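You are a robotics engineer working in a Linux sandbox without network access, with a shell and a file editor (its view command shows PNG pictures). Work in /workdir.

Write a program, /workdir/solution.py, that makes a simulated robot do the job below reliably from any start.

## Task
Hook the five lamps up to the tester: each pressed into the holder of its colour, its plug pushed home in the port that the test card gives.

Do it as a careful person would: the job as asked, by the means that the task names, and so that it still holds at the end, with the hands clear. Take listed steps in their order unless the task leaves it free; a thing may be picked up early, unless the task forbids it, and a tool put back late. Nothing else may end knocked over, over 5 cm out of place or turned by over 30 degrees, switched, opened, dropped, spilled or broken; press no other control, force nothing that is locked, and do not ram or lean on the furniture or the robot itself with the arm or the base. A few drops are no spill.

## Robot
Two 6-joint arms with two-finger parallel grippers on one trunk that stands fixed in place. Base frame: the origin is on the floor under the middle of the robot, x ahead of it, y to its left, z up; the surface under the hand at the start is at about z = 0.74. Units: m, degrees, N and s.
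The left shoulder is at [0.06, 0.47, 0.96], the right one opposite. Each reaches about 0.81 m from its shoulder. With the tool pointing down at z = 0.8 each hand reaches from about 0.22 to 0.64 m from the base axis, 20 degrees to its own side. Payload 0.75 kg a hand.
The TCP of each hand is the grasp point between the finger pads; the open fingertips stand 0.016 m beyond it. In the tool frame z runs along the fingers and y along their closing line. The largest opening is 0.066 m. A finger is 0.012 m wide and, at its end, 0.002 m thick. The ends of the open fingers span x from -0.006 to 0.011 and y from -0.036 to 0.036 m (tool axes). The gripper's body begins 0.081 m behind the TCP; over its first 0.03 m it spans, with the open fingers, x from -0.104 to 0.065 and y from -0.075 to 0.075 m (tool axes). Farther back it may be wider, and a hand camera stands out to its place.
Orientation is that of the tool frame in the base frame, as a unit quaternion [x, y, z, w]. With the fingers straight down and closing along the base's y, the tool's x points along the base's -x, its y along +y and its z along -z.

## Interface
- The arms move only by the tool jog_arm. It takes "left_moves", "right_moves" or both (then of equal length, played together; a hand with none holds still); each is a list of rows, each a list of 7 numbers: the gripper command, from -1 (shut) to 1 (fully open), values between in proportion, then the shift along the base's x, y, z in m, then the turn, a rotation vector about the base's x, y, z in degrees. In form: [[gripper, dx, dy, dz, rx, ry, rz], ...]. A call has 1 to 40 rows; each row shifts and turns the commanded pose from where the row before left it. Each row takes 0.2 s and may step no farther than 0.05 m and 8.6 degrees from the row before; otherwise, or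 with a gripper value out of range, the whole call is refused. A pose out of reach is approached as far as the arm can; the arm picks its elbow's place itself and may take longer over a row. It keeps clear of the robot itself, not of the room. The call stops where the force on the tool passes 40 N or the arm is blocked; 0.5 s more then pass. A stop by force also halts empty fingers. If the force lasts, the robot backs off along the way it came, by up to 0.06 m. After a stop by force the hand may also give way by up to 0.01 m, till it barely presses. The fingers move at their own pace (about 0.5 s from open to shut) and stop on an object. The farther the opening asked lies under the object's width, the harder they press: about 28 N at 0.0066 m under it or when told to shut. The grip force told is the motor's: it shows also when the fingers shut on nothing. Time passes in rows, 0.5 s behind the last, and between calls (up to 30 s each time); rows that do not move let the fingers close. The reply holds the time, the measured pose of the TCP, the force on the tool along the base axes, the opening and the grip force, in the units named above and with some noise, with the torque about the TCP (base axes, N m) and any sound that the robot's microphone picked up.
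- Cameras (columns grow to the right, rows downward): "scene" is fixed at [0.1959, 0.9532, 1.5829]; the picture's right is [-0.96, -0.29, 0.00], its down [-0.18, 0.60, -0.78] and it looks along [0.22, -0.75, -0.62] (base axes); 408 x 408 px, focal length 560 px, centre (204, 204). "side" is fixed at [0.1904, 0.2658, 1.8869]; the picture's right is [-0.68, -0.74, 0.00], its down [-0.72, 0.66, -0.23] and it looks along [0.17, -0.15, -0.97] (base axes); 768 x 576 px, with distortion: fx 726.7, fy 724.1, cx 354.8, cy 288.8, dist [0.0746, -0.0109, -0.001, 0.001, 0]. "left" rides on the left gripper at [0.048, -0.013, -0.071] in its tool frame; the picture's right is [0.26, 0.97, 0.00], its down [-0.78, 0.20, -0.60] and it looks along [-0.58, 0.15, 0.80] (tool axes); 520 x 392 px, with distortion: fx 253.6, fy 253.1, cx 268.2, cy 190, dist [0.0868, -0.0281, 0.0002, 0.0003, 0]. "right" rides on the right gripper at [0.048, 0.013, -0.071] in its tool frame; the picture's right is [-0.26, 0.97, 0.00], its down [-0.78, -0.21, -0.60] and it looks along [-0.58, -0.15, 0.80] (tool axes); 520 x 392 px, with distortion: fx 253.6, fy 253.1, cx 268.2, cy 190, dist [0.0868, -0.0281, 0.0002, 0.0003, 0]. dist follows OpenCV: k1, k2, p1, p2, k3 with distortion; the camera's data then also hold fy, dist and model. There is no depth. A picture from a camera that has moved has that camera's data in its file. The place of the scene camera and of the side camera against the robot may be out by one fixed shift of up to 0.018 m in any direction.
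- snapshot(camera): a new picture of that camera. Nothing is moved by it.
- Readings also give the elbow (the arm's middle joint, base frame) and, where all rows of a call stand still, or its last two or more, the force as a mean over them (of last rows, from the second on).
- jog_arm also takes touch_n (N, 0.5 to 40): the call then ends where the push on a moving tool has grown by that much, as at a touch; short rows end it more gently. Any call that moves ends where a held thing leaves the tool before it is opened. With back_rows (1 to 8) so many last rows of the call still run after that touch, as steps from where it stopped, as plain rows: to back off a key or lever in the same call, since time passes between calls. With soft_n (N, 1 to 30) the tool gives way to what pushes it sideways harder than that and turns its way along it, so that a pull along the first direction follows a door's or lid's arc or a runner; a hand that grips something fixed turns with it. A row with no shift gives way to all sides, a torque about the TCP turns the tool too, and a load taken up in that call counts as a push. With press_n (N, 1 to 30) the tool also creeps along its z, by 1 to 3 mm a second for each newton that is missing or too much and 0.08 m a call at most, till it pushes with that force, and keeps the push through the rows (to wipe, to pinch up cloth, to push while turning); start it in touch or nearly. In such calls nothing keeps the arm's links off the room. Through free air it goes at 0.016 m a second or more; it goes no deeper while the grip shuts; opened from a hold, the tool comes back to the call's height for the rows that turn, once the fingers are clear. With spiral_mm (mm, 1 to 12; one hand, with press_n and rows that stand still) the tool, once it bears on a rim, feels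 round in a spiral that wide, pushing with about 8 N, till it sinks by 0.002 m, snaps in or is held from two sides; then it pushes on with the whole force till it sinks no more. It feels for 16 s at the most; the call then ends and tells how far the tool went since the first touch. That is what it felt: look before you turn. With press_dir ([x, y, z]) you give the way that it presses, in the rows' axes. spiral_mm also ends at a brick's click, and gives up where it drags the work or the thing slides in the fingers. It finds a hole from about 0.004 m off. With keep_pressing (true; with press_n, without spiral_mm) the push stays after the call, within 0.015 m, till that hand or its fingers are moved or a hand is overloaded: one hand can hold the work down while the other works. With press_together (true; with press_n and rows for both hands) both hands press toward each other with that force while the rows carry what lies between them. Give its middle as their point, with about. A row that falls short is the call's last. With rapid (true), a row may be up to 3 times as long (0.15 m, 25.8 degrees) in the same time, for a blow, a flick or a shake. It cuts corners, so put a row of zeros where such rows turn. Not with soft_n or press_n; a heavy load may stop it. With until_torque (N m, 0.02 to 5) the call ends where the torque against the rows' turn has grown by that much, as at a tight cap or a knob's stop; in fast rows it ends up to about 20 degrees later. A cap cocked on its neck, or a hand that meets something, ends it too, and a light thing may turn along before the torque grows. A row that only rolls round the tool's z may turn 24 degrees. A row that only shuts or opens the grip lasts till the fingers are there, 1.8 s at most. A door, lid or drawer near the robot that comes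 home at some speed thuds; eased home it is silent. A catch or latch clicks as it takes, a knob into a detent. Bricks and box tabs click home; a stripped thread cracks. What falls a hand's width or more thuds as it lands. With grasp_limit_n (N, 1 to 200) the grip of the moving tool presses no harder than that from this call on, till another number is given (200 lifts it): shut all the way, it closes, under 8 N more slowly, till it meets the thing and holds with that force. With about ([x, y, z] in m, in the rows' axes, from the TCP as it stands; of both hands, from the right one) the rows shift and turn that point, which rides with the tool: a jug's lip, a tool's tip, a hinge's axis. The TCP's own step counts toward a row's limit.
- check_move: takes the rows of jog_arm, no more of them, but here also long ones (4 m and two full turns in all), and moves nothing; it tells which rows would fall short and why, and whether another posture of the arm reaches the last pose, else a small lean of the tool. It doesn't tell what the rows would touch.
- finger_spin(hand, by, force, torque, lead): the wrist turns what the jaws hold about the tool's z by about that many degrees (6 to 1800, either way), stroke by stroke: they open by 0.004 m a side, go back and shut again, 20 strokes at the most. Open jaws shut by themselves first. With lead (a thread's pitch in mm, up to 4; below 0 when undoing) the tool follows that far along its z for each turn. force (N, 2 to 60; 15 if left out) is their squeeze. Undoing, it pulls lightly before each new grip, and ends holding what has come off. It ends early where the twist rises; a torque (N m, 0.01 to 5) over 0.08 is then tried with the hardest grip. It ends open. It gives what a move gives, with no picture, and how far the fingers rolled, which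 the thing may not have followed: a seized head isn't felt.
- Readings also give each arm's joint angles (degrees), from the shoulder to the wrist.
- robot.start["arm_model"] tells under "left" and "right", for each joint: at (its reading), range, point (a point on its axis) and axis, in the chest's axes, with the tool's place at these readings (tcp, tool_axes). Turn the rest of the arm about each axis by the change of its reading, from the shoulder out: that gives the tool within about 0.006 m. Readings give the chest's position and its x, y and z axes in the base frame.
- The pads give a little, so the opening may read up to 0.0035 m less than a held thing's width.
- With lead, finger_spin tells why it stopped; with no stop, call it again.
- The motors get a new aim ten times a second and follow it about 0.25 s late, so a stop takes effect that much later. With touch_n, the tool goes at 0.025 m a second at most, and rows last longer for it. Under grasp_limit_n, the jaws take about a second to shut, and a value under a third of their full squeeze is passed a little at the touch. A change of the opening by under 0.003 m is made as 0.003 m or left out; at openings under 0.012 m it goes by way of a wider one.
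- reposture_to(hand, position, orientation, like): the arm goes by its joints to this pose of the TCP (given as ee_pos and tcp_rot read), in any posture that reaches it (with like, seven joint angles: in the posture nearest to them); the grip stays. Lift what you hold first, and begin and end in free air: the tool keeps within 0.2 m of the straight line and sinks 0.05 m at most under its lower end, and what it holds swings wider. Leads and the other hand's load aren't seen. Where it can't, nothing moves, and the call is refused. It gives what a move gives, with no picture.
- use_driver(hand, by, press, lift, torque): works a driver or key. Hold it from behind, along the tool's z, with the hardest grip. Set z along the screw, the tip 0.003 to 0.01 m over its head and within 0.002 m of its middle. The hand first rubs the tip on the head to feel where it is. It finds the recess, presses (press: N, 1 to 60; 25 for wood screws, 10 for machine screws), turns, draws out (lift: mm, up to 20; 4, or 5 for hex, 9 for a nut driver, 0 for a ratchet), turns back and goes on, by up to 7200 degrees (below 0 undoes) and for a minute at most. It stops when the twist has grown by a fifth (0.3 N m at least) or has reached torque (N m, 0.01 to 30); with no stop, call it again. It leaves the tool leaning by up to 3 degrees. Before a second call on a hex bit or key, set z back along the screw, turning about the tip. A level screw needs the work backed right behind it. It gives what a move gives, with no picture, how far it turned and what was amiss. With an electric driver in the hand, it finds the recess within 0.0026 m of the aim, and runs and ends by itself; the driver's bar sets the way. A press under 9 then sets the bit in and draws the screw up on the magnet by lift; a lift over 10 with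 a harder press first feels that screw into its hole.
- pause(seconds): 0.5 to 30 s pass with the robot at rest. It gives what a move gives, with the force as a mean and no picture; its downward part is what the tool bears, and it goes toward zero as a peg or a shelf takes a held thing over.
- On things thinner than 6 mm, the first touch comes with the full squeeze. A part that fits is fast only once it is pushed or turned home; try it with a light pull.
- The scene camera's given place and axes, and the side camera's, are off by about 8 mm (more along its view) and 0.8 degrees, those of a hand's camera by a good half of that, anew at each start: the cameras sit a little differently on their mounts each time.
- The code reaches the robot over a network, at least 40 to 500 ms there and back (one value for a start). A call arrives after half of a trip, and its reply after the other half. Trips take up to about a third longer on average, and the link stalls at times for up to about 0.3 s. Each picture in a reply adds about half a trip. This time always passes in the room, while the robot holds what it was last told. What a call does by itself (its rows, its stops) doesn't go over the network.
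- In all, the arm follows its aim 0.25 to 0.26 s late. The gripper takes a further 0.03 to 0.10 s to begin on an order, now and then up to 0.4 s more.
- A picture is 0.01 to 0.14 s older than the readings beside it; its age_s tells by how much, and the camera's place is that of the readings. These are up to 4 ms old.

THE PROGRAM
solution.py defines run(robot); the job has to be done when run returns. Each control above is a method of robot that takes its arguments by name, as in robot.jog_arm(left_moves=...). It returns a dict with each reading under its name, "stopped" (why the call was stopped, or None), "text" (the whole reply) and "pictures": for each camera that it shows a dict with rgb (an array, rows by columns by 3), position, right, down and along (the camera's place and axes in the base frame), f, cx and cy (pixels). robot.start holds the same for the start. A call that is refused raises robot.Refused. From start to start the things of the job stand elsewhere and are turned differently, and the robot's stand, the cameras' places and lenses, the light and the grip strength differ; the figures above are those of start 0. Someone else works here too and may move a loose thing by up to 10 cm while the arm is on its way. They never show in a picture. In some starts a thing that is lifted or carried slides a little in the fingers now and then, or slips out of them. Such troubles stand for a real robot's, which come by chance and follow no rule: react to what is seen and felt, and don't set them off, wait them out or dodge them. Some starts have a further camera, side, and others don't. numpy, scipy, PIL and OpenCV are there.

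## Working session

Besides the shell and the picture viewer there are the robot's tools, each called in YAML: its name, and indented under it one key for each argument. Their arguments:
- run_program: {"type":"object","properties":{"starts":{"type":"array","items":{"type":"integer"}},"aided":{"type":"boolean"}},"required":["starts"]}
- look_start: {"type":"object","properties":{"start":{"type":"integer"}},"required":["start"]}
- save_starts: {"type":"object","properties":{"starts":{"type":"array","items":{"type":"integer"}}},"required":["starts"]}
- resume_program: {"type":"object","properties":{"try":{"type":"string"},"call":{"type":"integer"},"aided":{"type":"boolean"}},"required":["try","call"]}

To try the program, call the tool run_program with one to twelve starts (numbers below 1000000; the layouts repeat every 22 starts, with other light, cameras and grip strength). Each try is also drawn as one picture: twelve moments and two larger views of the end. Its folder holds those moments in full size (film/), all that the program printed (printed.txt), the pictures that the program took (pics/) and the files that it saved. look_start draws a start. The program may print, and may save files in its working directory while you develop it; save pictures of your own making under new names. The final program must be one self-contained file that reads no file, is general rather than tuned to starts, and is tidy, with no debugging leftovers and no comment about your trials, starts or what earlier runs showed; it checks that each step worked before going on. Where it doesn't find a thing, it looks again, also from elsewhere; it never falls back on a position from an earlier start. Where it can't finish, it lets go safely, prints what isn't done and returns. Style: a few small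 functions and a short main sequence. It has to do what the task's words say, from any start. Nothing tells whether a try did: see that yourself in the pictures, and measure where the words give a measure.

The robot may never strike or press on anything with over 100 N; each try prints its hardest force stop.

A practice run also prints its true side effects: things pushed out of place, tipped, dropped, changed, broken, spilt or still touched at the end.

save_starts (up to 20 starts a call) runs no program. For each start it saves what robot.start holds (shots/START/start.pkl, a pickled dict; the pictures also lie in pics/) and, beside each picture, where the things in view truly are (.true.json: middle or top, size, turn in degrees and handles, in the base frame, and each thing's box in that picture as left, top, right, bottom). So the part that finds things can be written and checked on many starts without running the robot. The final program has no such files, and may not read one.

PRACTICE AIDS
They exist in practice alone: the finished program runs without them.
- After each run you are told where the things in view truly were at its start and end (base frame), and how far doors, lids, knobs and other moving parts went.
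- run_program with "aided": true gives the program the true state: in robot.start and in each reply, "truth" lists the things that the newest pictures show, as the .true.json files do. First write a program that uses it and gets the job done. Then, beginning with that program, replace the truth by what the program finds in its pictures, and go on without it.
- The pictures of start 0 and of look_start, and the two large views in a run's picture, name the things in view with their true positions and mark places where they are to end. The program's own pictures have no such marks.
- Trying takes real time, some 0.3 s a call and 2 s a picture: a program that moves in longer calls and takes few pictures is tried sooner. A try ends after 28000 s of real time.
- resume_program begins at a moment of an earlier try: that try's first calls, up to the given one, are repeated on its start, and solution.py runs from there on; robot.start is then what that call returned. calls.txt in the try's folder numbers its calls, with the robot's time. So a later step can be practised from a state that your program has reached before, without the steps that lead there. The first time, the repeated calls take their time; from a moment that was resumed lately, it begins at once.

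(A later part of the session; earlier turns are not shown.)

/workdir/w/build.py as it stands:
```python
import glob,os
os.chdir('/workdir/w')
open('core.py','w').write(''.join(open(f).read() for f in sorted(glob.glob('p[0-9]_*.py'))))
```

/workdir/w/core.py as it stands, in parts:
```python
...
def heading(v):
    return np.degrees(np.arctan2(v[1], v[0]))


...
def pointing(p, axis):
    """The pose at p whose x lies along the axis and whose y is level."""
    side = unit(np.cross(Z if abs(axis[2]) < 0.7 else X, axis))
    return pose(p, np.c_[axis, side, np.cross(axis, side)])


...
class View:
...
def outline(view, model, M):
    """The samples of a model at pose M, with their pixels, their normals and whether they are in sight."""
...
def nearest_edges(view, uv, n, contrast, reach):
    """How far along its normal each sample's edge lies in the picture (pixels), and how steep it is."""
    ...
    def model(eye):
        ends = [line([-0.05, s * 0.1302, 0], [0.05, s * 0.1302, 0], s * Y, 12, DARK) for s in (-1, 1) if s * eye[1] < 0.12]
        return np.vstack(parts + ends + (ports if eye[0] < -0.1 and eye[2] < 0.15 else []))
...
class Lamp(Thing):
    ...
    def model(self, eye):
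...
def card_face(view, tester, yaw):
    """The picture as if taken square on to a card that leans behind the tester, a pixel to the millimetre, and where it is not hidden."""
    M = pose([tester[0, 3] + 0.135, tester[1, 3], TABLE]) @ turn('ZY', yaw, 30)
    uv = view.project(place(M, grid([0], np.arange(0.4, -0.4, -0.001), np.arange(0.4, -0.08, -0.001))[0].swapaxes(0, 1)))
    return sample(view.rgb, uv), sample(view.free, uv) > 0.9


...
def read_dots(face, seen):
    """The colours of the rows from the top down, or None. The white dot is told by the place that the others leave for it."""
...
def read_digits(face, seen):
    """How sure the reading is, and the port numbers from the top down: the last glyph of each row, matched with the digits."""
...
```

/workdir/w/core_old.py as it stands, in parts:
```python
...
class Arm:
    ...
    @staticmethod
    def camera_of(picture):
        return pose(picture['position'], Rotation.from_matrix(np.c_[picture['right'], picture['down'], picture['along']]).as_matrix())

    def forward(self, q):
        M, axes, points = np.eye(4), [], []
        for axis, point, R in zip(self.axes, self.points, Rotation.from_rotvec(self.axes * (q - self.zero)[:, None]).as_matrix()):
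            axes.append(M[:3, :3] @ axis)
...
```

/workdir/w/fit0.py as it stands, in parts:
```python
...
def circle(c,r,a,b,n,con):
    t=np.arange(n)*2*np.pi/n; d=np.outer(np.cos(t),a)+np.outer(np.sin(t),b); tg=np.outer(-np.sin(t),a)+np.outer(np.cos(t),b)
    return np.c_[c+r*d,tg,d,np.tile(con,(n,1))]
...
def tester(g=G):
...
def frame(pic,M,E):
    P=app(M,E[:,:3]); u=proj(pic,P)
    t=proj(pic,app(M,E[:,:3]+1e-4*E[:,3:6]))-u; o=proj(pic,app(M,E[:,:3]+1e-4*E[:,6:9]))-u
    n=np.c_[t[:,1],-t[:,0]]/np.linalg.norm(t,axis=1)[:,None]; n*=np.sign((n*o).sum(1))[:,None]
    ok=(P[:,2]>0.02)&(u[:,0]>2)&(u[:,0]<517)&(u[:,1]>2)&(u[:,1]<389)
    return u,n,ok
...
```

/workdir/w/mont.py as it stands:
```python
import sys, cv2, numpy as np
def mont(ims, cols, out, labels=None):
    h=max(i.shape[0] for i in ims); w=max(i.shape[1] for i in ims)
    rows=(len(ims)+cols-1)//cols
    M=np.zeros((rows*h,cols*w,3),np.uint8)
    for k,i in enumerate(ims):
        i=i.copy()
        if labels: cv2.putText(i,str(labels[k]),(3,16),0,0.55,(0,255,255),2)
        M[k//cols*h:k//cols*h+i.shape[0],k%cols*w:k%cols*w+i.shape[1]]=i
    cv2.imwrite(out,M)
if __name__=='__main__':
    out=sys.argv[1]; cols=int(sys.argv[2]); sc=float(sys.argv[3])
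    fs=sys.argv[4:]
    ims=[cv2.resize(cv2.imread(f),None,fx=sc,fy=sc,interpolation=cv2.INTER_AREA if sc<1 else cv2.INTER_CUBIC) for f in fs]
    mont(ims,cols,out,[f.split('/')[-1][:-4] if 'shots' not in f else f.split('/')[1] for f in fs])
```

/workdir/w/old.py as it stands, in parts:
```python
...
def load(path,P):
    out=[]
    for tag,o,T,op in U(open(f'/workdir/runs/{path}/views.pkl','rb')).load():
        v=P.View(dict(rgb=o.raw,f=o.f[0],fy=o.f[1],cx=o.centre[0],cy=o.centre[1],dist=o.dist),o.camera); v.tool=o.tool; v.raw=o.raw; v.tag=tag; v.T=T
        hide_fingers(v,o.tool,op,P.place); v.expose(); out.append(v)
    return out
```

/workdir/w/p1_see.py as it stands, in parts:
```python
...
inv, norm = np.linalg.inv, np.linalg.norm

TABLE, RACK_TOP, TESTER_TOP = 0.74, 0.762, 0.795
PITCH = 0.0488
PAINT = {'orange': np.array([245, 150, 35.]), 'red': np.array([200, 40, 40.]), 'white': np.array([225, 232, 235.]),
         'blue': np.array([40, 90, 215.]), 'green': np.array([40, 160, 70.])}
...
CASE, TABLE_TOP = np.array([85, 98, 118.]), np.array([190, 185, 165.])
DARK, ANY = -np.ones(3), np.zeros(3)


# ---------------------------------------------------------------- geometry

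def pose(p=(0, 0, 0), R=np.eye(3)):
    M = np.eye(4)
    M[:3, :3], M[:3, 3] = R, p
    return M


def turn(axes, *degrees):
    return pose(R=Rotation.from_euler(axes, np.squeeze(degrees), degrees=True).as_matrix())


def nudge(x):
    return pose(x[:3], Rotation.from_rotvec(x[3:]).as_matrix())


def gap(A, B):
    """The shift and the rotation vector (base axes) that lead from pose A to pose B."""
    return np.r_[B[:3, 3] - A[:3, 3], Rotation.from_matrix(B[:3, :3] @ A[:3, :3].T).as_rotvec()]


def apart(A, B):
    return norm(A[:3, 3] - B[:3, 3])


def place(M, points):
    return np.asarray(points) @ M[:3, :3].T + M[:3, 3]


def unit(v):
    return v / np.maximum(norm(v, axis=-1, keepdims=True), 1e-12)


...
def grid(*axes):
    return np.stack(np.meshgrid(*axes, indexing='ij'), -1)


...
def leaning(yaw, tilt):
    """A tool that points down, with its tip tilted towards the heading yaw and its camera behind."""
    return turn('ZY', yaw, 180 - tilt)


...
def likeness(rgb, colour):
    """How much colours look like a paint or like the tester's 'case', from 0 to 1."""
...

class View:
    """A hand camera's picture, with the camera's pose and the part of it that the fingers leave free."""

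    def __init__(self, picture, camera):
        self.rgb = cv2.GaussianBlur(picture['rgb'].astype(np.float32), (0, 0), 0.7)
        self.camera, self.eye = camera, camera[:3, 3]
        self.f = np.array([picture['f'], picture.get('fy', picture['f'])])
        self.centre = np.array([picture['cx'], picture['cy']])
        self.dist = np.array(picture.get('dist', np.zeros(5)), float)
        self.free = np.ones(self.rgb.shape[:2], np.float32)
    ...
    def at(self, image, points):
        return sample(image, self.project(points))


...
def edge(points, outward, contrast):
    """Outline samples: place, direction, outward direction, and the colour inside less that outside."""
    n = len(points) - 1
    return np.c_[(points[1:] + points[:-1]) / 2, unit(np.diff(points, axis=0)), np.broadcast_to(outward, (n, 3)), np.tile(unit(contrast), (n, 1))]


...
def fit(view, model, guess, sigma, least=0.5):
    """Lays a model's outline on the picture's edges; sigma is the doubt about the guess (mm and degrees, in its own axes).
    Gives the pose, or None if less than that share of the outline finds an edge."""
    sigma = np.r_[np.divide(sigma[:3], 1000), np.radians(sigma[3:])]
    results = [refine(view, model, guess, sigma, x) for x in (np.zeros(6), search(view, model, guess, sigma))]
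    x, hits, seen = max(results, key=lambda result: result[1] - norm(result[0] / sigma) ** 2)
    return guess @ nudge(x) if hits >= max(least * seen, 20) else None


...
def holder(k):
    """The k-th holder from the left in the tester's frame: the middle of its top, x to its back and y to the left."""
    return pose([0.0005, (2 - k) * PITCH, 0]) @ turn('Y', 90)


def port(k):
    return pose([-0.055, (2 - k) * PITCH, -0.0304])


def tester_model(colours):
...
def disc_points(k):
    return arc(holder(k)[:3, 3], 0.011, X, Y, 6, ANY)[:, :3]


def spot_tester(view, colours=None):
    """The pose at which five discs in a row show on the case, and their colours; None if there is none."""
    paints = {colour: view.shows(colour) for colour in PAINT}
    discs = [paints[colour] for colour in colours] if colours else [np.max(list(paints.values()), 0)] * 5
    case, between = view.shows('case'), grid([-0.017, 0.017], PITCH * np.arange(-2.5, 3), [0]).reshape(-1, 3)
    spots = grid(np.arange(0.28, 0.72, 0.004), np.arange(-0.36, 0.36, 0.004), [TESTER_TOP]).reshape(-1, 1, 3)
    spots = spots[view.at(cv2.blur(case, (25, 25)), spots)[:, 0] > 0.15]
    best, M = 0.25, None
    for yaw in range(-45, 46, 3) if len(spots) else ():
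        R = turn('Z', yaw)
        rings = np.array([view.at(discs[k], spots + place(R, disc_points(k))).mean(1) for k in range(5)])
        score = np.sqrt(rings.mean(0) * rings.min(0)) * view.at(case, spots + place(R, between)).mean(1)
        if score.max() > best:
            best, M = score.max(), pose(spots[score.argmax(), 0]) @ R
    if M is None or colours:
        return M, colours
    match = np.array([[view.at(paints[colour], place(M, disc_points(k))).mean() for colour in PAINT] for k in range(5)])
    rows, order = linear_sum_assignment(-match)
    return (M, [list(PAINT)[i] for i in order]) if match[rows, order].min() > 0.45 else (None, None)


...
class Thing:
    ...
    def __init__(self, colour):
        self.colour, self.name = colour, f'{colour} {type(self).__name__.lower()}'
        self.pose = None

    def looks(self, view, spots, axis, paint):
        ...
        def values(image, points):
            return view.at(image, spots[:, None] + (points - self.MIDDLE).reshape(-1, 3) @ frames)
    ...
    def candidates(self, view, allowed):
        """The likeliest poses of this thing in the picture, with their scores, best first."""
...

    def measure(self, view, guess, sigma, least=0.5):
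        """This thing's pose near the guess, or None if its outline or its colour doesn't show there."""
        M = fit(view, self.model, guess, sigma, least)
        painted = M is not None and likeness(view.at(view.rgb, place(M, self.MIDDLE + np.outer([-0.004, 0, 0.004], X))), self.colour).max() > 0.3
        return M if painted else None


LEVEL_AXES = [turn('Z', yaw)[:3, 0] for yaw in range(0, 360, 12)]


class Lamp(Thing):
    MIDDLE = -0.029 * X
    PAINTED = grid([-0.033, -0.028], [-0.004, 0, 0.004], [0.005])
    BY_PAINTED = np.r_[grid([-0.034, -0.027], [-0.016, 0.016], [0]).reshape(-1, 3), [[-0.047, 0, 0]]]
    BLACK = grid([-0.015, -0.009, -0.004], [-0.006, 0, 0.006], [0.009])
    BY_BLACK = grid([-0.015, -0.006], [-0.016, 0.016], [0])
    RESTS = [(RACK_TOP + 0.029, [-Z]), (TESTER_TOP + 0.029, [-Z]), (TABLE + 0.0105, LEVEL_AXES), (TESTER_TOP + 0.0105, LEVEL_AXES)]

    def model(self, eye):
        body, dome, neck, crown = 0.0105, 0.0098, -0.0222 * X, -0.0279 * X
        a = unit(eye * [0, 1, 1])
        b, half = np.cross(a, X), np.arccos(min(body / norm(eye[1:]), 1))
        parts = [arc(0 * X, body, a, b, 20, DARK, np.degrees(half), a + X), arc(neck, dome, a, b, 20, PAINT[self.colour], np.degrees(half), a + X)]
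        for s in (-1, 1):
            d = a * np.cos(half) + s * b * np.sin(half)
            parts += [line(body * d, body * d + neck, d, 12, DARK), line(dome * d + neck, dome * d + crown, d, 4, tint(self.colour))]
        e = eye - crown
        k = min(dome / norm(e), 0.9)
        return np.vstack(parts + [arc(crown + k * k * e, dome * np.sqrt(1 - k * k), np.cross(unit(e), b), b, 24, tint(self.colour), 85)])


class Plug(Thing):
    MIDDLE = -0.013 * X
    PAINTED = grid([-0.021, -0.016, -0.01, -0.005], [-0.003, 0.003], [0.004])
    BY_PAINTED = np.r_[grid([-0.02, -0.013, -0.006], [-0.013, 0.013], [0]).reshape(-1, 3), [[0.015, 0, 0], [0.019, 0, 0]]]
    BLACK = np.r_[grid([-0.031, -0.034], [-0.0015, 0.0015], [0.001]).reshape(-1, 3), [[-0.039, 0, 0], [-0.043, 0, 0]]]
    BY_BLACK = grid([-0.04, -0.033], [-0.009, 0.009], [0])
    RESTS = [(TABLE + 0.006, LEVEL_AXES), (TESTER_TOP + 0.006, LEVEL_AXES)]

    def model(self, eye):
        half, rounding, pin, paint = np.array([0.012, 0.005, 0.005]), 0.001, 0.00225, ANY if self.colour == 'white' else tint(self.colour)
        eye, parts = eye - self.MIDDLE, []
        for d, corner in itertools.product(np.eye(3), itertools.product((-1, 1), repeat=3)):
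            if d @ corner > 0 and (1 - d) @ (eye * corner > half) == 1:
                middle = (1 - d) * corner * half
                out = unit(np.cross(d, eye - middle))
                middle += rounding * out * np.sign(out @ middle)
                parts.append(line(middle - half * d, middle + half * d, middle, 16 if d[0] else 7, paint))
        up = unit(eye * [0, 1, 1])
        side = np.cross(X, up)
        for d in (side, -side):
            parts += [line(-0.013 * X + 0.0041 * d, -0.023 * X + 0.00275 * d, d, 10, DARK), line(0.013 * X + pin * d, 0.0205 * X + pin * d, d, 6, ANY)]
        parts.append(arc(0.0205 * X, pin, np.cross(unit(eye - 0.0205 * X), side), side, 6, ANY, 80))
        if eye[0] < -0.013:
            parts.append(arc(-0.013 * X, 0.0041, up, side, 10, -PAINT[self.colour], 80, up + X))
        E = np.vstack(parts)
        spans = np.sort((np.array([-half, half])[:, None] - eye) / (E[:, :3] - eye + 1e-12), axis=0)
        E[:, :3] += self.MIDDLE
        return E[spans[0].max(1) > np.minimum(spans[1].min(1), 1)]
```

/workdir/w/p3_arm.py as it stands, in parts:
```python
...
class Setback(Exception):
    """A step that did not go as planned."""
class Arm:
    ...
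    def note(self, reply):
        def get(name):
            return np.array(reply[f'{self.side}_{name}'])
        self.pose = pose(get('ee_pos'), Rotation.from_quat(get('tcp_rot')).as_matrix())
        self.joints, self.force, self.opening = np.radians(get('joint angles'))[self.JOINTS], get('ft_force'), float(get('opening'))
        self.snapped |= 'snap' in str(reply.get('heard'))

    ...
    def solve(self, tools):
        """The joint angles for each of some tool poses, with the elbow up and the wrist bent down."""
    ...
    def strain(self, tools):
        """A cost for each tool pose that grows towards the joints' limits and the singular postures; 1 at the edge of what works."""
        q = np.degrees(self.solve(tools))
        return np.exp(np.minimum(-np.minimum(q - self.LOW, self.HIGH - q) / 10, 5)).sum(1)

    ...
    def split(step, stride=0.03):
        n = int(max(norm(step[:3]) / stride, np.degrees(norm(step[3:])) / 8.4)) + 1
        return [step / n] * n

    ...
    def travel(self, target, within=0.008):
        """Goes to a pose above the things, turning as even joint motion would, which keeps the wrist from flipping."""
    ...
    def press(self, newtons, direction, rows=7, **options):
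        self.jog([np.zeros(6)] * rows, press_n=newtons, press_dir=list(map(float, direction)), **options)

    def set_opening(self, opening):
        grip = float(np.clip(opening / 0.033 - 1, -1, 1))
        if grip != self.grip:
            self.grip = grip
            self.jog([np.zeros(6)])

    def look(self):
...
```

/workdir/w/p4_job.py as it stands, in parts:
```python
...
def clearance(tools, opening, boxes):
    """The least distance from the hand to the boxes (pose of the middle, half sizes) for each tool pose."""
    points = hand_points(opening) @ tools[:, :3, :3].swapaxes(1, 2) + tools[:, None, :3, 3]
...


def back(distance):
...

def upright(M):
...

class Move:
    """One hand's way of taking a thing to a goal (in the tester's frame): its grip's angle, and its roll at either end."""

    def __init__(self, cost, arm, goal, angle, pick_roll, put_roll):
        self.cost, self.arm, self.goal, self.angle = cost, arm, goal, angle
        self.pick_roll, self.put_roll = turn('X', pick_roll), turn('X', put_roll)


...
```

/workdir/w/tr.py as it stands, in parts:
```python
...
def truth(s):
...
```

```bash
cd /workdir/w; python3 - <<'E'
s=open('p1_see.py').read()
s=s.replace("""TABLE, RACK_TOP, TESTER_TOP = 0.74, 0.762, 0.795
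""","""TABLE, RACK_TOP, TESTER_TOP, CLEAR = 0.74, 0.762, 0.795, 0.91
""")
s=s.replace("""DARK, ANY = -np.ones(3), np.zeros(3)
""","""DARK, ANY = -np.ones(3), np.zeros(3)
FINGER_HULLS = [np.array([[0.0095, -0.001, 0.017], [-0.003, -0.001, 0.017], [-0.03, 0.006, -0.06], [0.0095, 0.003, 0.017], [0.0185, 0.023, -0.03], [0, 0.023, -0.06]]),
                np.array([[0.017, 0.019, -0.027], [0.017, 0.059, -0.027], [-0.03, 0.006, -0.06], [-0.03, 0.059, -0.04]])]
""")
s=s.replace('''class View:
''','''def camera_of(picture):
    return pose(picture['position'], Rotation.from_matrix(np.c_[picture['right'], picture['down'], picture['along']]).as_matrix())


class View:
''')
s=s.replace("""    Gives the pose, or None if less than that share of the outline finds an edge.\"\"\"""","""    Gives the pose, or None if less than the least share of the outline finds an edge, and that share.\"\"\"""")
s=s.replace("    return guess @ nudge(x) if hits >= max(least * seen, 20) else None\n","    return guess @ nudge(x) if hits >= max(least * seen, 20) else None, hits / (seen + 5)\n")
s=s.replace("[TESTER_TOP]).reshape(-1, 1, 3)","TESTER_TOP + np.array([-0.01, 0, 0.01])).reshape(-1, 1, 3)").replace("0.011, X, Y, 6, ANY","0.013, X, Y, 6, ANY")
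s=s.replace("        self.pose = None\n","        self.pose = self.seat = None\n        self.decoys = []\n")
a=s.index("    def measure(self"); b=s.index("LEVEL_AXES =")
s=s[:a]+'''    def measure(self, view, guess, sigma, least=0.5):
        """This thing's pose near the guess, or None if its outline or its colour doesn't show there, and how well it fits."""
        M, share = fit(view, self.model, guess, sigma, least)
        painted = M is not None and likeness(view.at(view.rgb, place(M, self.MIDDLE + np.outer([-0.004, 0, 0.004], X))) * 1.3, self.colour).max() > 0.3
        return (M, share) if painted else (None, 0)

    def grip(self, angle, lying):
        """The tool's pose in this thing's frame, with the pads on its axis, or as much higher as the table demands."""
        G = pose(self.STATION * X) @ leaning(0, angle) @ pose([-0.0025, 0, -0.01])
        up = np.sign(np.cos(np.radians(angle)))
        lowest = (up * place(G, [[0.011, 0, 0.018], [-0.006, 0, 0.018]])[:, 2]).min()
        return pose(lying * up * max(0.002 - self.WIDTH / 2 - lowest, 0) * Z) @ G


'''+s[b:]
s=s.replace("""class Lamp(Thing):
""","""class Lamp(Thing):
    WIDTH, PIN, STATION, OPENING = 0.021, 0.014, -0.018, 0.045
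    ANGLES = {110: 0.15, 115: 0, 120: 0, 125: 0.03, 130: 0.08, 135: 0.15, 140: 0.25, 145: 0.4, 150: 0.6, 165: 50, 180: 50, 195: 50}
""")
s=s.replace("""class Plug(Thing):
""","""class Plug(Thing):
    WIDTH, PIN, STATION, OPENING = 0.012, 0.01, -0.015, 0.03
    ANGLES = {20: 0.2, 25: 0.03, 30: 0, 35: 0.2, 40: 0.6, 10: 50, 0: 50, -15: 50, 170: 50, 180: 50, 195: 50, 210: 50}
""")
open('p1_see.py','w').write(s)
s=open('p4_job.py').read()
s=s[:s.index("class Move:")]
s+='''def in_socket(goal):
    return goal[2, 3] > -0.04


class Move:
    """One hand's way of taking a thing to a goal in the tester's frame: the angle of its grip, and its roll at either end."""

    def __init__(self, cost, arm, goal, angle, pick_roll, put_roll):
        self.cost, self.arm, self.goal, self.angle = cost, arm, goal, angle
        self.pick_roll, self.put_roll = turn('X', pick_roll), turn('X', put_roll)


class Job:
    ROLLS = np.arange(-180, 180, 10)

    def __init__(self, robot):
        self.arms = [Arm(robot, side) for side in ('left', 'right')]
        self.lamps, self.plugs = ({colour: kind(colour) for colour in PAINT} for kind in (Lamp, Plug))
        self.things = [*self.lamps.values(), *self.plugs.values()]
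        self.tester = self.colours = None

    def obstacles(self, thing=None):
        boxes = [(pose([0, 0, 0.6]), [0.183, 0.6, 0.235])]
        if self.tester is not None:
            boxes.append((self.tester @ pose(-0.0275 * Z), [0.055, 0.13, 0.0275]))
        return boxes + [(lamp.pose @ pose(-0.019 * X), [0.019, 0.0105, 0.0105]) for lamp in self.lamps.values() if lamp is not thing and lamp.pose is not None]

    def grip_costs(self, arm, thing, M, lying):
        """The cost of holding the thing at pose M, for each of its grips and each roll about its axis."""
        rolls = np.array([M @ turn('X', roll) for roll in self.ROLLS])
        tools = (rolls @ np.array([thing.grip(angle, lying) for angle in thing.ANGLES])[:, None]).reshape(-1, 4, 4)
        table = (pose([0.4, 0, min(TABLE, M[2, 3] - 0.006) - 0.11]), [1, 1, 0.1])
        room = clearance(tools, thing.OPENING, self.obstacles(thing) + [table])
        askew = tools[:, 2, 1] / (0.25 if M[2, 3] < TABLE + 0.018 else 0.7)
        cost = arm.strain(tools) + 0.5 * arm.strain(tools @ back(0.09)) + 0.6 * np.exp(np.minimum(-room / 0.004, 5)) + askew ** 2
        return (cost + 100 * (tools[:, 2, 2] > -0.45)).reshape(len(thing.ANGLES), -1)

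    def best_move(self, thing, start, goal):
        """The easiest way for one hand to take the thing from a pose to a goal. A lamp's lead should end up towards the robot."""
        liking = np.minimum(list(thing.ANGLES.values()), 50 if in_socket(goal) else 0.3)[:, None, None]
        twist = upright(start) * (((self.ROLLS - self.ROLLS[:, None] + 180) % 360 - 180) / 70) ** 2
        corners = 100 * isinstance(thing, Plug) * (self.ROLLS[:, None] % 90)
        moves = []
        for arm in self.arms:
            pick, put = (self.grip_costs(arm, thing, M, not upright(start)) for M in (start, self.tester @ goal))
            cost = pick[:, :, None] + put[:, None] + liking + twist + corners
            a, i, j = np.unravel_index(cost.argmin(), cost.shape)
            moves.append(Move(cost.min(), arm, goal, list(thing.ANGLES)[a], self.ROLLS[i], self.ROLLS[j]))
        return min(moves, key=lambda move: move.cost)

    def by_way_of(self, thing, stop, home):
        """The first of two moves that take a thing home with a stop on the way, at the cost of both."""
        move = self.best_move(thing, thing.pose, stop)
        move.cost += 1 + self.best_move(thing, self.tester @ stop, home).cost
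        return move

    def stops(self, thing):
        """Where a thing can be put down for another grip: in a free holder, or on the table in front of the tester."""
        taken = [lamp.seat for lamp in self.lamps.values() if lamp.seat is not None]
        holders = [holder(k) for k in range(5) if isinstance(thing, Lamp) and all(apart(holder(k), seat) > 0.01 for seat in taken)]
        spots = [pose([-0.14, y, thing.WIDTH / 2 - 0.055]) @ turn('Z', yaw) for y in (-0.08, 0, 0.08) for yaw in (-50, 0, 50)]
        return holders + ([] if upright(thing.pose) else spots)

    def plan(self, thing, home):
        moves = [self.best_move(thing, thing.pose, home)]
        if moves[0].cost > 2:
            moves += [self.by_way_of(thing, stop, home) for stop in self.stops(thing)]
        return min(moves, key=lambda move: move.cost)

    def order(self, ports):
        """The order of the colours that leaves a free holder for each hand-over, and few leads hanging over ports still to be used."""
        homes, costs = {colour: k for k, colour in enumerate(self.colours)}, {}
        for (colour, lamp), k in itertools.product(self.lamps.items(), range(5)):
            home = holder(homes[colour])
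            costs[colour, k] = 0 if lamp.pose is None else (self.best_move(lamp, lamp.pose, home) if k == homes[colour] else self.by_way_of(lamp, holder(k), home)).cost

        def cost(order):
            free = [{homes[colour] for colour in order[i:]} for i in range(5)]
            return sum(min(costs[colour, k] for k in empty) + 0.5 * (ports[colour] not in empty) for colour, empty in zip(order, free))
        return min(itertools.permutations(self.colours), key=cost)

    # ------------------------------------------------------------ looking

    def use(self, arm):
        for other in self.arms:
            if other is not arm and apart(other.pose, other.rest) > 0.05:
                other.travel(other.rest, 0.03)
        return arm

    def overlook(self, spot, arms=None, distance=0.18):
        """A picture of a spot, taken by the hand that gets there most easily."""
        leans = grid(np.arange(-75, 76, 15), [0, 10, 20, 30, 40]).reshape(-1, 2)
        tools = np.array([pose(spot) @ leaning(*lean) @ pose([0.04, 0, -distance]) for lean in leans])
        liking = norm((leans - [0, 12]) / [60, 35], axis=1) ** 2 + np.exp(np.minimum(-clearance(tools, 0.066, self.obstacles()) / 0.015, 5))
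        arm, costs = min(((arm, arm.strain(tools) + liking) for arm in arms or self.arms), key=lambda item: item[1].min())
        if arm.grip > -1:
            arm.grip = 1.0
        self.use(arm).travel(tools[costs.argmin()], 0.03)
        return arm.look()

    def see_tester(self, view, guesses, doubt):
        """Measures the tester anew, and with it what sits in it."""
        fits = [fit(view, tester_model(self.colours), guess, [doubt] * 3 + [doubt / 3] * 3, 0.4) for guess in guesses if guess is not None]
        M, _ = max(fits, key=lambda item: item[1])
        if M is not None:
            self.tester = M
            for thing in self.things:
                thing.pose = thing.pose if thing.seat is None else M @ thing.seat
        return M is not None

    def find_tester(self, arms=None):
        middle = np.array([0.5, -0.03, TESTER_TOP]) if self.tester is None else self.tester[:3, 3]
        for shift in ([0, 0], [0.06, -0.1], [0.06, 0.1], [-0.05, -0.1], [-0.05, 0.1], [0.1, 0], [-0.1, 0]):
            view = self.overlook(middle + [*shift, 0] + 0.03 * X, arms, 0.22)
            guess, colours = spot_tester(view, self.colours)
            if guess is not None:
                self.colours = colours
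                if self.see_tester(view, [guess], 7):
                    return
        raise Setback('the tester was not found')

    def read_card(self):
        """The port (from 0) for each colour. The fingers hide part of the card, so its two columns are read from different places."""
        colours = digits = None
        for ahead, side in itertools.product((0.12, 0.07, 0.17), (-0.13, 0.13, -0.2, 0.2, -0.06, 0.06)):
            if (digits if side < 0 else colours) is None:
                view = self.overlook(self.tester[:3, 3] + [ahead, side, 0], distance=0.22)
                faces = [card_face(view, self.tester, yaw) for yaw in (0, -10, 10, -20, 20)]
                sure, reading = max((read_digits(*face) for face in faces), key=lambda item: item[0])
                digits = digits or (reading if sure > 0.45 else None)
                colours = colours or next(filter(None, (read_dots(*face) for face in faces)), None)
        if not (colours and digits):
            raise Setback('the test card could not be read')
        return dict(zip(colours, digits))

    def sight(self, view, thing, reach=1.0):
        """Looks for a thing in a picture, within reach of where it was."""
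        lamp, last = self.lamps[thing.colour], thing.pose

        def allowed(spots, level):
            x, y, _ = place(inv(self.tester), spots).T
            ok = (norm(spots - view.eye, axis=1) < 0.4) & (((abs(x) < 0.065) & (abs(y) < 0.14)) == (level > TESTER_TOP))
            if thing is not lamp and lamp.pose is not None:
                ok &= (x < 0.08) & (norm(np.cross(unit(spots - view.eye), place(lamp.pose, lamp.MIDDLE) - view.eye), axis=1) > 0.025)
            for decoy in thing.decoys:
                ok &= norm(spots - decoy, axis=1) > 0.025
            return ok if last is None else ok & (norm(spots - last[:3, 3], axis=1) < reach)
        best, stood = 0, thing is lamp and (last is None or upright(last))
        for score, guess in thing.candidates(view, allowed)[:4]:
            if upright(guess) and stood and last is not None:
                guess = pose(guess[:3, 3], last[:3, :3])
            M, share = thing.measure(view, guess, [5, 5, 5, 1, 3, 3] if upright(guess) else [4, 4, 5, 4, 4, 8])
            merit = share * score * (1 if upright(guess) == stood else 0.6)
            if merit > max(best, 0.2):
                best, thing.pose = merit, M
        return best > 0

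    def survey(self):
        """Looks over the table until each lamp has shown, and where the plugs lie."""
        y = self.tester[1, 3]
        first = [[0.57, y - 0.27], [0.33, y - 0.12], [0.3, y + 0.2], [0.57, y + 0.3]]
        for i, spot in enumerate(first + sorted(AREA, key=lambda spot: abs(spot[0] - 0.55))):
            if i >= len(first) and all(lamp.pose is not None for lamp in self.lamps.values()):
                return
            view = self.overlook([*spot, TABLE + 0.02], distance=0.22)
            for thing in self.things:
                if thing.pose is None:
                    self.sight(view, thing)

    def find(self, thing):
        """Looks for a thing where it should be, then farther and farther away."""
        lamp = self.lamps[thing.colour]
        expected = self.tester[:2, 3] - [0.2, 0] if thing.pose is None else thing.pose[:2, 3]
        if thing is not lamp and lamp.pose is not None:
            way = expected - lamp.pose[:2, 3]
            expected = lamp.pose[:2, 3] + unit(way) * min(norm(way), 0.28)
        for spot in [expected] + sorted(AREA, key=lambda spot: norm(spot - expected))[:14]:
            view = self.overlook([*spot, TABLE + 0.02])
            if thing is not lamp:
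                self.see_tester(view, [self.tester], 9)
            if self.sight(view, thing):
                return
        raise Setback(f'the {thing.name} was not found')

    # ------------------------------------------------------------ handling

    def approach(self, thing, home):
        """Brings a hand to where it can take the thing, and plans anew on what it sees from there."""
        move = self.plan(thing, home)
        for _ in range(4):
            if move.cost > 12:
                raise Setback(f'no hand can get at the {thing.name}')
            arm = self.use(move.arm)
            arm.grip = thing.OPENING / 0.033 - 1
            arm.travel(thing.pose @ move.pick_roll @ thing.grip(move.angle, not upright(thing.pose)) @ back(0.09))
            view = arm.look()
            thing.seat = None
            if not self.sight(view, thing, 0.15):
                raise Setback(f'the {thing.name} is not where it was')
            for lamp in self.lamps.values():
                if lamp is not thing and lamp.seat is None and lamp.pose is not None and apart(lamp.pose, thing.pose) < 0.15:
                    self.sight(view, lamp, 0.15)
            self.see_tester(view, [self.tester], 6)
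            move = self.plan(thing, home)
            step = gap(arm.pose, thing.pose @ move.pick_roll @ thing.grip(move.angle, not upright(thing.pose)) @ back(0.09))
            if move.arm is arm and norm(step[:3]) < 0.045 and norm(step[3:]) < 0.5:
                return move
        raise Setback(f'the {thing.name} could not be made out')

    def pick(self, thing, move):
        """Shuts the hand on the thing; gives the thing's pose in the tool's frame."""
        arm, grip = move.arm, move.pick_roll @ thing.grip(move.angle, not upright(thing.pose))
        arm.go(thing.pose @ grip @ back(0.033), 0.003)
        M, _ = thing.measure(arm.look(), thing.pose, [4, 4, 4, 1, 2, 2] if upright(thing.pose) else [4, 4, 4, 2, 2, 5])
        if M is None:
            raise Setback(f'the {thing.name} does not show from near by')
        thing.pose = M
        arm.go(M @ grip @ back(0.008), 0.0015, 0.01, 4)
        if arm.go(M @ grip, 0.001, 0.01, 4) > 0.005:
            raise Setback(f'the fingers did not get round the {thing.name}')
        arm.set_opening(0)
        if abs(arm.opening + 0.001 - thing.WIDTH) > 0.003:
            arm.set_opening(thing.OPENING)
            raise Setback(f'the {thing.name} was not gripped')
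        held = inv(move.pick_roll) @ grip
        held[[0, 2], 3] = (inv(M @ move.pick_roll) @ arm.pose)[[0, 2], 3]
        return inv(held)

    def lift(self, thing, arm):
        """Draws the thing out of its socket or off the table."""
        plugged = upright(thing.pose) or abs(place(inv(self.tester), thing.pose[:3, 3]) - [-0.06, 0, -0.03])[[0, 2]].max() < 0.01
        arm.jog(arm.split(np.r_[-0.035 * thing.pose[:3, 0] if plugged else 0.035 * Z, 0, 0, 0], 0.008))

    def line_up(self, thing, move, held):
        """Brings the pin just in front of its socket, by looking at both; gives the thing's pose in the tool's frame."""
        arm = move.arm

        def aim(distance):
            return self.tester @ move.goal @ move.put_roll @ pose(-(thing.PIN + distance) * X) @ inv(held)

        def see_held(view):
            M, _ = thing.measure(view, arm.pose @ held, [3, 0.4, 2, 1, 5, 1])
            return held if M is None else inv(arm.pose) @ M
        for attempt in range(3):
            arm.travel(pose(place(self.tester, [-0.015, move.goal[1, 3], 0]), aim(0)[:3, :3]) @ back(0.12))
            view, before = arm.look(), self.tester
            if not self.see_tester(view, [self.tester, spot_tester(view, self.colours)[0]], 8):
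                self.find_tester([arm])
            elif apart(before, self.tester) < 0.035:
                break
        held = see_held(view)
        arm.go(pose(0.035 * Z) @ aim(0.02), 0.02)
        for attempt in range(3):
            arm.go(aim(0.01), 0.003, 0.012)
            view, before = arm.look(), aim(0.01)
            if not self.see_tester(view, [self.tester], 3):
                raise Setback('the tester does not show from near by')
            held = see_held(view)
            if apart(before, aim(0.01)) < 0.004:
                break
        arm.go(aim(0.003), 0.0008, 0.01)
        return held

    def push(self, thing, move, held, home):
        """Feels the pin into its socket; if that is its home, presses harder step by step until it snaps."""
        arm, socket = move.arm, self.tester @ move.goal
        arm.snapped = False
        arm.press(10 if move.goal is home else 4, socket[:3, 0], 2, spiral_mm=4)
        if (inv(socket) @ arm.pose @ held)[0, 3] < 0.0025 - thing.PIN and not arm.snapped:
            return False
        for newtons in (14, 18, 22, 26, 30):
            if move.goal is home and not arm.snapped:
                arm.press(newtons, socket[:3, 0])
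        return True

    def let_go(self, arm):
        arm.set_opening(arm.opening + 0.018)
        arm.jog(arm.split(gap(arm.pose, arm.pose @ back(0.06)), 0.015))

    def set_down(self, arm, tool):
        """Lowers what the hand holds until it touches the table, and lets go."""
        arm.travel(pose(0.018 * Z) @ tool)
        arm.press(3, -Z, 10)
        self.let_go(arm)

    def seated(self, thing, view):
        """Whether the thing shows at home in its seat; None if that can't be made out."""
        if self.see_tester(view, [self.tester], 4):
            M, _ = thing.measure(view, self.tester @ thing.seat, [4, 1.5, 1.5, 3, 2, 2])
            if M is not None:
                return (inv(self.tester @ thing.seat) @ M)[0, 3] > -0.0035

    def put(self, thing, move, held, home):
        """Puts the thing down at the move's goal; tells whether it is at home now."""
        arm = move.arm
        if not in_socket(move.goal):
            self.set_down(arm, self.tester @ move.goal @ move.put_roll @ inv(held))
            thing.pose = self.tester @ move.goal
            return False
        for attempt in range(3):
            held = self.line_up(thing, move, held)
            if self.push(thing, move, held, home):
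                break
            arm.jog(arm.split(np.r_[-0.025 * (self.tester @ move.goal)[:3, 0], 0, 0, 0], 0.008))
        else:
            raise Setback(f'the {thing.name} did not find its socket')
        self.let_go(arm)
        thing.seat = move.goal @ move.put_roll @ (inv(move.pick_roll) if upright(move.goal) else np.eye(4))
        thing.pose = self.tester @ thing.seat
        return move.goal is home and (self.seated(thing, arm.look()) or arm.snapped)

    def recover(self, thing):
        """After a setback: what is still held is set down in front of the tester, and the hands rise."""
        for arm in self.arms:
            if arm.grip == -1 and self.tester is not None:
                if arm.opening > 0.006:
                    self.set_down(arm, pose(place(self.tester, [-0.16, np.sign(arm.shoulder[1]) * 0.05, -0.02]), arm.pose[:3, :3]))
                thing.pose, thing.seat = pose([*arm.pose[:2, 3], TABLE]), None
            arm.set_opening(max(0.033 * (arm.grip + 1), 0.03))

    def mount(self, thing, home):
        """Takes a thing home, in as many moves and attempts as that needs; tells whether it got there."""
        lost = isinstance(thing, Plug) or thing.pose is None
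        for attempt in range(7):
            try:
                if lost:
                    self.find(thing)
                move = self.approach(thing, home)
                held = self.pick(thing, move)
                self.lift(thing, move.arm)
                if self.put(thing, move, held, home):
                    return True
                lost = False
            except Setback as setback:
                print(f'{setback}; trying again')
                self.recover(thing)
                lost = True
        return False


AREA = list(grid([0.25, 0.37, 0.49, 0.61], np.arange(-0.45, 0.46, 0.15)).reshape(-1, 2))


def run(robot):
    job, done = Job(robot), []
    try:
        job.find_tester()
        ports = job.read_card()
        job.survey()
        for colour in job.order(ports):
            for thing, home in ((job.lamps[colour], holder(job.colours.index(colour))), (job.plugs[colour], port(ports[colour]))):
                if job.mount(thing, home):
                    done.append(thing)
        job.use(None)
    except Setback as setback:
        print(setback)
    missing = [thing.name for thing in job.things if thing not in done]
    print('Not done: ' + ', '.join(missing) if missing else 'All five lamps are hooked up.')
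'''
open('p4_job.py','w').write(s)
E
python3 build.py; python3 -c "import core"; python3 - <<'E'
import json
print(json.load(open('/workdir/shots/0/pics/000_side.true.json'))['things'][:3])
E
```

```text
[{'name': 'orange lamp lead', 'centre': [0.454, 0.211, 0.747], 'corners': [[0.42, 0.081, 0.746], [0.42, 0.081, 0.746], [0.568, 0.267, 0.77], [0.462, 0.262, 0.742]], 'top_z': 0.771, 'box': [194, 271, 346, 338]}, {'name': 'orange plate lamp', 'centre': [0.583, 0.267, 0.774], 'size': [0.021, 0.021, 0.052], 'yaw': -88.0, 'tilt': 0, 'foot_top_z': [0.748, 0.8], 'box': [179, 261, 197, 279]}, {'name': 'orange lamp plug', 'centre': [0.42, 0.06, 0.746], 'size': [0.012, 0.012, 0.046], 'yaw': -89.0, 'tilt': 90, 'foot_top_z': [0.74, 0.752], 'box': [344, 253, 366, 273]}]
```

```bash
cd /workdir/w; cp dev.py dev_old.py; cat > dev.py <<'E'
"""dev harness: logs steps, saves looks with overlays and resumable states"""
import sys, os, pickle, time, traceback, builtins
sys.path.insert(0,'/workdir/w')
import core
from core import *
np.set_printoptions(precision=3,suppress=True,linewidth=200)
class S: calls=0; t=0.0; depth=0; n=0; truth={}; view=None; LOG=None; last=None
def say(*a):
    if S.LOG is None: S.LOG=open('log.txt','w')
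    print(f'{S.calls:4d} {S.t:5.0f} '+' '*S.depth+' '.join(map(str,a)),file=S.LOG,flush=True)
def mm(g): return '['+' '.join(f'{v:.1f}' for v in np.r_[g[:3]*1000,np.degrees(g[3:])])+']'
def ps(M): return 'None' if M is None else f'({M[0,3]*1000:.0f},{M[1,3]*1000:.0f},{M[2,3]*1000:.0f} h{heading(M[:3,0]):.0f} e{np.degrees(np.arcsin(np.clip(M[2,0],-1,1))):.0f})'
def draw(view,model,M,im,z=1,bad=False):
    E,uv,n,seen=outline(view,model,M); off,st=nearest_edges(view,uv,n,E[:,9:],2)
    for p,s,o,t in zip(uv,seen,off,st):
        if s: cv2.circle(im,tuple(np.clip((p+.5)*z-.5,-99,9999).round().astype(int).tolist()),1,(255,0,255) if bad else (0,255,0) if abs(o)<1.2 and t>5 else (0,0,255),-1)
class Spy:
    def __init__(s,r): s.r=r; s.start=r.start; s.Refused=r.Refused
    def __getattr__(s,k):
        f=getattr(s.r,k)
        def g(**kw):
            r=f(**kw); S.calls+=1; S.t=r.get('time',S.t); S.last=r
            if k=='snapshot': S.truth={t['name']:t for t in r.get('truth',[])}; S.pic=r['pictures'][kw['camera']]
            extra=[l for l in r['text'].split('\n') if not l.startswith(('left_','right_','chest','time'))] if k!='snapshot' else []
            if extra: say('   >',' | '.join(extra)[:260])
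            return r
        return g
def wrap(cls,name,pre=None,post=None):
    f=getattr(cls,name)
    def g(self,*a,**k):
        if pre: say(name,pre(self,*a,**k))
        S.depth+=1
        try: r=f(self,*a,**k)
        except Setback as e:
            if not hasattr(e,'told'): say('!! SETBACK',e); e.told=1
            raise
        finally: S.depth-=1
        if post:
            t=post(self,r,*a,**k)
            if t: say(name,'->',t)
        return r
    setattr(cls,name,g)
def flush():
    if S.view is not None: cv2.imwrite(f'looks/{S.n:03d}.jpg',S.view.im,[1,92])
def install():
    os.makedirs('looks',exist_ok=True)
    look=Arm.look
    def look2(self):
        flush(); S.n+=1; S.view=None; v=look(self); S.view=v
        v.im=cv2.resize((255*(np.clip(S.pic['rgb']/255.*v.rgb.mean()/S.pic['rgb'].mean(),0,1))**.8).astype(np.uint8)[...,::-1],None,fx=2,fy=2,interpolation=cv2.INTER_CUBIC)
        pickle.dump(dict(pic=S.pic,camera=v.camera,tool=self.pose,opening=self.opening,truth=S.truth,side=self.side),open(f'looks/{S.n:03d}.pkl','wb'))
        say(f'#{S.n} look',self.side,(self.pose[:3,3]*1000).round(),np.degrees(self.joints).round()); return v
    Arm.look=look2
    fit0=core.fit
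    def fit2(view,model,guess,sigma,least=0.5):
        M,share=fit0(view,model,guess,sigma,least)
        nm=getattr(getattr(model,'__self__',None),'name',model.__qualname__.split('_')[0])
        say('  fit',nm,f'{share:.2f}',ps(guess) if M is None else ps(M)+' d'+mm(gap(np.eye(4),inv(guess)@M)),'FAIL' if M is None else '')
        if hasattr(view,'im'): draw(view,model,guess if M is None else M,view.im,2,M is None)
        S.fits=getattr(S,'fits',[]); S.fits.append((S.n,nm,guess,sigma,M,share))
        return M,share
    core.fit=fit2
    mv=lambda m:f'{m.arm.side} cost {m.cost:.2f} angle {m.angle} rolls {np.degrees(np.arctan2(m.pick_roll[2,1],m.pick_roll[1,1])):.0f},{np.degrees(np.arctan2(m.put_roll[2,1],m.put_roll[1,1])):.0f} goal {ps(m.goal)}'
    def state(job,thing,home):
        robots=[a.robot for a in job.arms]
        for a in job.arms: a.robot=None
        pickle.dump(job,open(f'state_{S.calls}.pkl','wb'))
        for a,r in zip(job.arms,robots): a.robot=r
        return '=========== '+thing.name
    def tr(thing):
        t=S.truth.get(thing.colour+(' plate lamp' if isinstance(thing,Lamp) else ' lamp plug')); T=S.truth.get('lamp tester')
        if not t: return ''
        s=f"true {t['centre']} tilt {t.get('tilt')}"
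        if T: s+=f" rel {(place(inv(pose(T['centre'])@turn('Z',(T['yaw']+180)%180-90)),t['centre'])*1000).round(1)} tester {T['centre'][:2]} {T['yaw']}"
        return s
    wrap(Job,'mount',state,lambda j,r,*a:str(r))
    wrap(Job,'find_tester',lambda j,*a:'',lambda j,r,*a:ps(j.tester)+str(j.colours))
    wrap(Job,'read_card',lambda j:'',lambda j,r:str({k:int(v) for k,v in r.items()}))
    wrap(Job,'survey',lambda j:'',lambda j,r:' '.join(t.name[0]+t.name[-4]+ps(t.pose) for t in j.things))
    wrap(Job,'order',None,lambda j,r,*a:str(r))
    wrap(Job,'find',lambda j,t:t.name,lambda j,r,t:ps(t.pose)+tr(t))
    wrap(Job,'plan',None,lambda j,r,*a:mv(r))
    wrap(Job,'pick',lambda j,t,m:'',lambda j,r,t,m:f'opening {m.arm.opening} off {mm(gap(t.grip(m.angle,not upright(t.pose)),inv(r)))}')
    wrap(Job,'line_up',lambda j,*a:'')
    rel=lambda j,m,held:mm(gap(np.eye(4),inv(j.tester@m.goal@m.put_roll)@m.arm.pose@held))
    wrap(Job,'push',lambda j,t,m,h,*a:rel(j,m,h),lambda j,r,t,m,h,*a:f'{r} snapped {m.arm.snapped} '+rel(j,m,h))
    wrap(Job,'seated',None,lambda j,r,t,v:f'{r} {tr(t)}')
    wrap(Job,'recover',lambda j,*a:''); wrap(Job,'set_down',lambda j,*a:'')
    p0={}
    def pre(a,n,d,*r,**k): p0[0]=(a.pose,S.t); return f'{n} N'
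    wrap(Arm,'press',pre,lambda a,r,n,d,*x,**k:f'went {1000*(a.pose[:3,3]-p0[0][0][:3,3])@d:.1f} mm in {S.t-p0[0][1]:.1f}s F {a.force}')
    def gopost(a,r,M,within=0.004,*x,**k): return f'off {mm(gap(a.pose,M))}' if r>max(within*1.5,0.0015) else ''
    wrap(Arm,'go',None,gopost)
def main(robot,body=None):
    install(); t=time.process_time()
    try: (body or core.run)(Spy(robot))
    except Exception: say(traceback.format_exc()); print(traceback.format_exc()[-600:])
    flush(); pickle.dump(getattr(S,'fits',[]),open('fits.pkl','wb')); say('cpu',round(time.process_time()-t))
def resume(robot,path):
    job=pickle.load(open('/workdir/runs/'+path,'rb')); r=robot.pause(seconds=0.5)
    for a in job.arms: a.robot=robot; a.note(r)
    return job
E
cat > ../solution.py <<'E'
import sys; sys.path.insert(0,'/workdir/w')
import dev
def run(robot): dev.main(robot)
E
cat > lk.py <<'E'
"""lk.py RUN scale cols n n n -> m2.png"""
import sys,glob,cv2; sys.path.insert(0,'/workdir/w')
from mont import mont
d=glob.glob('/workdir/runs/'+sys.argv[1])[0]; sc=float(sys.argv[2])/2
mont([cv2.resize(cv2.imread(f'{d}/looks/{int(n):03d}.jpg'),None,fx=sc,fy=sc,interpolation=cv2.INTER_AREA) for n in sys.argv[4:]],int(sys.argv[3]),'/workdir/w/m2.png',sys.argv[4:])
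E
cat > t23.py <<'E'
import pickle,time
from core import *
class R: start=pickle.load(open('/workdir/shots/19/start.pkl','rb'))
j=Job(R); a=j.arms[1]
print(np.degrees(a.solve(a.pose[None])),np.degrees(a.joints),a.strain(np.array([a.pose,a.rest])))
j.tester=pose([0.504,-0.041,0.795])@turn('Z',-12); j.colours=list(PAINT)
from tr import truth
import os; os.chdir('/workdir'); T=truth(19)
for c in PAINT: j.lamps[c].pose=pointing([*T[c+' plate lamp']['centre'][:2],.762],-Z)
t=time.time()
for k,c in enumerate(PAINT):
    m=j.plan(j.lamps[c],holder(k)); print(c,m.arm.side,round(m.cost,2),m.angle,m.goal[1,3],np.degrees(np.arctan2(m.pick_roll[2,1],m.pick_roll[1,1])),np.degrees(np.arctan2(m.put_roll[2,1],m.put_roll[1,1])))
print(j.order(dict(zip(PAINT,[2,0,4,1,3]))),time.time()-t)
for h in range(-180,180,45):
    p=j.plugs['white']; p.pose=pointing([.3,.1,.746],turn('Z',h)[:3,0]); m=j.plan(p,port(4)); print(h,m.arm.side,round(m.cost,2),m.angle,m.goal[:3,3],np.degrees(np.arctan2(m.put_roll[2,1],m.put_roll[1,1])))
E
python3 t23.py
```

```text
[[ 4.41264390e+01  2.14097802e+01  7.81013597e+01 -1.44698898e-03
   8.19770720e+01  4.37325969e+01]] [44.1 21.3 78.2  0.  81.9 43.8] [0.04259159 0.02614976]
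orange left 0.7 120 0.0976 -9.999999999999998 0.0
red right 0.8 120 0.0488 -70.0 -70.0
white left 1.05 130 0.0 70.0 59.99999999999999
blue right 0.42 115 -0.0488 -80.0 -80.0
green left 2.76 125 0.0488 70.0 59.99999999999999
('orange', 'white', 'green', 'blue', 'red') 7.0494890213012695
-180 left 2.31 30 [-0.055  -0.0976 -0.0304] -19.999999999999996
-135 left 1.82 30 [-0.055  -0.0976 -0.0304] -19.999999999999996
-90 left 2.2 30 [-0.055  -0.0976 -0.0304] -19.999999999999996
-45 left 2.66 0 [-0.14   0.08  -0.049] 0.0
0 left 2.3 20 [-0.055  -0.0976 -0.0304] -29.999999999999996
45 right 0.83 25 [-0.055  -0.0976 -0.0304] 0.0
90 right 0.83 25 [-0.055  -0.0976 -0.0304] 0.0
135 right 2.28 30 [-0.055  -0.0976 -0.0304] 0.0
```

```bash
cd /workdir/w; python3 - <<'E'
s=open('p4_job.py').read()
s=s.replace("""        twist = upright(start) * (((self.ROLLS - self.ROLLS[:, None] + 180) % 360 - 180) / 70) ** 2
        corners = 100 * isinstance(thing, Plug) * (self.ROLLS[:, None] % 90)
""","""        first, last = self.ROLLS[:, None], self.ROLLS
        twist = upright(start) * ((first / 60) ** 4 + ((last - first) / 70) ** 2) + upright(goal) * (last / 110) ** 2
        corners = 100 * isinstance(thing, Plug) * (first % 90)
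""")
open('p4_job.py','w').write(s)
E
python3 build.py; python3 t23.py | sed -n 2,7p
```

```text
   8.19770720e+01  4.37325969e+01]] [44.1 21.3 78.2  0.  81.9 43.8] [0.04259159 0.02614976]
orange left 0.7 120 0.0976 -9.999999999999998 0.0
red right 1.38 135 0.0488 9.999999999999998 -19.999999999999996
white left 1.55 135 0.0 0.0 9.999999999999998
blue right 0.79 110 -0.0488 -9.999999999999998 -9.999999999999998
green left 3.03 140 -0.0976 0.0 29.999999999999996
```

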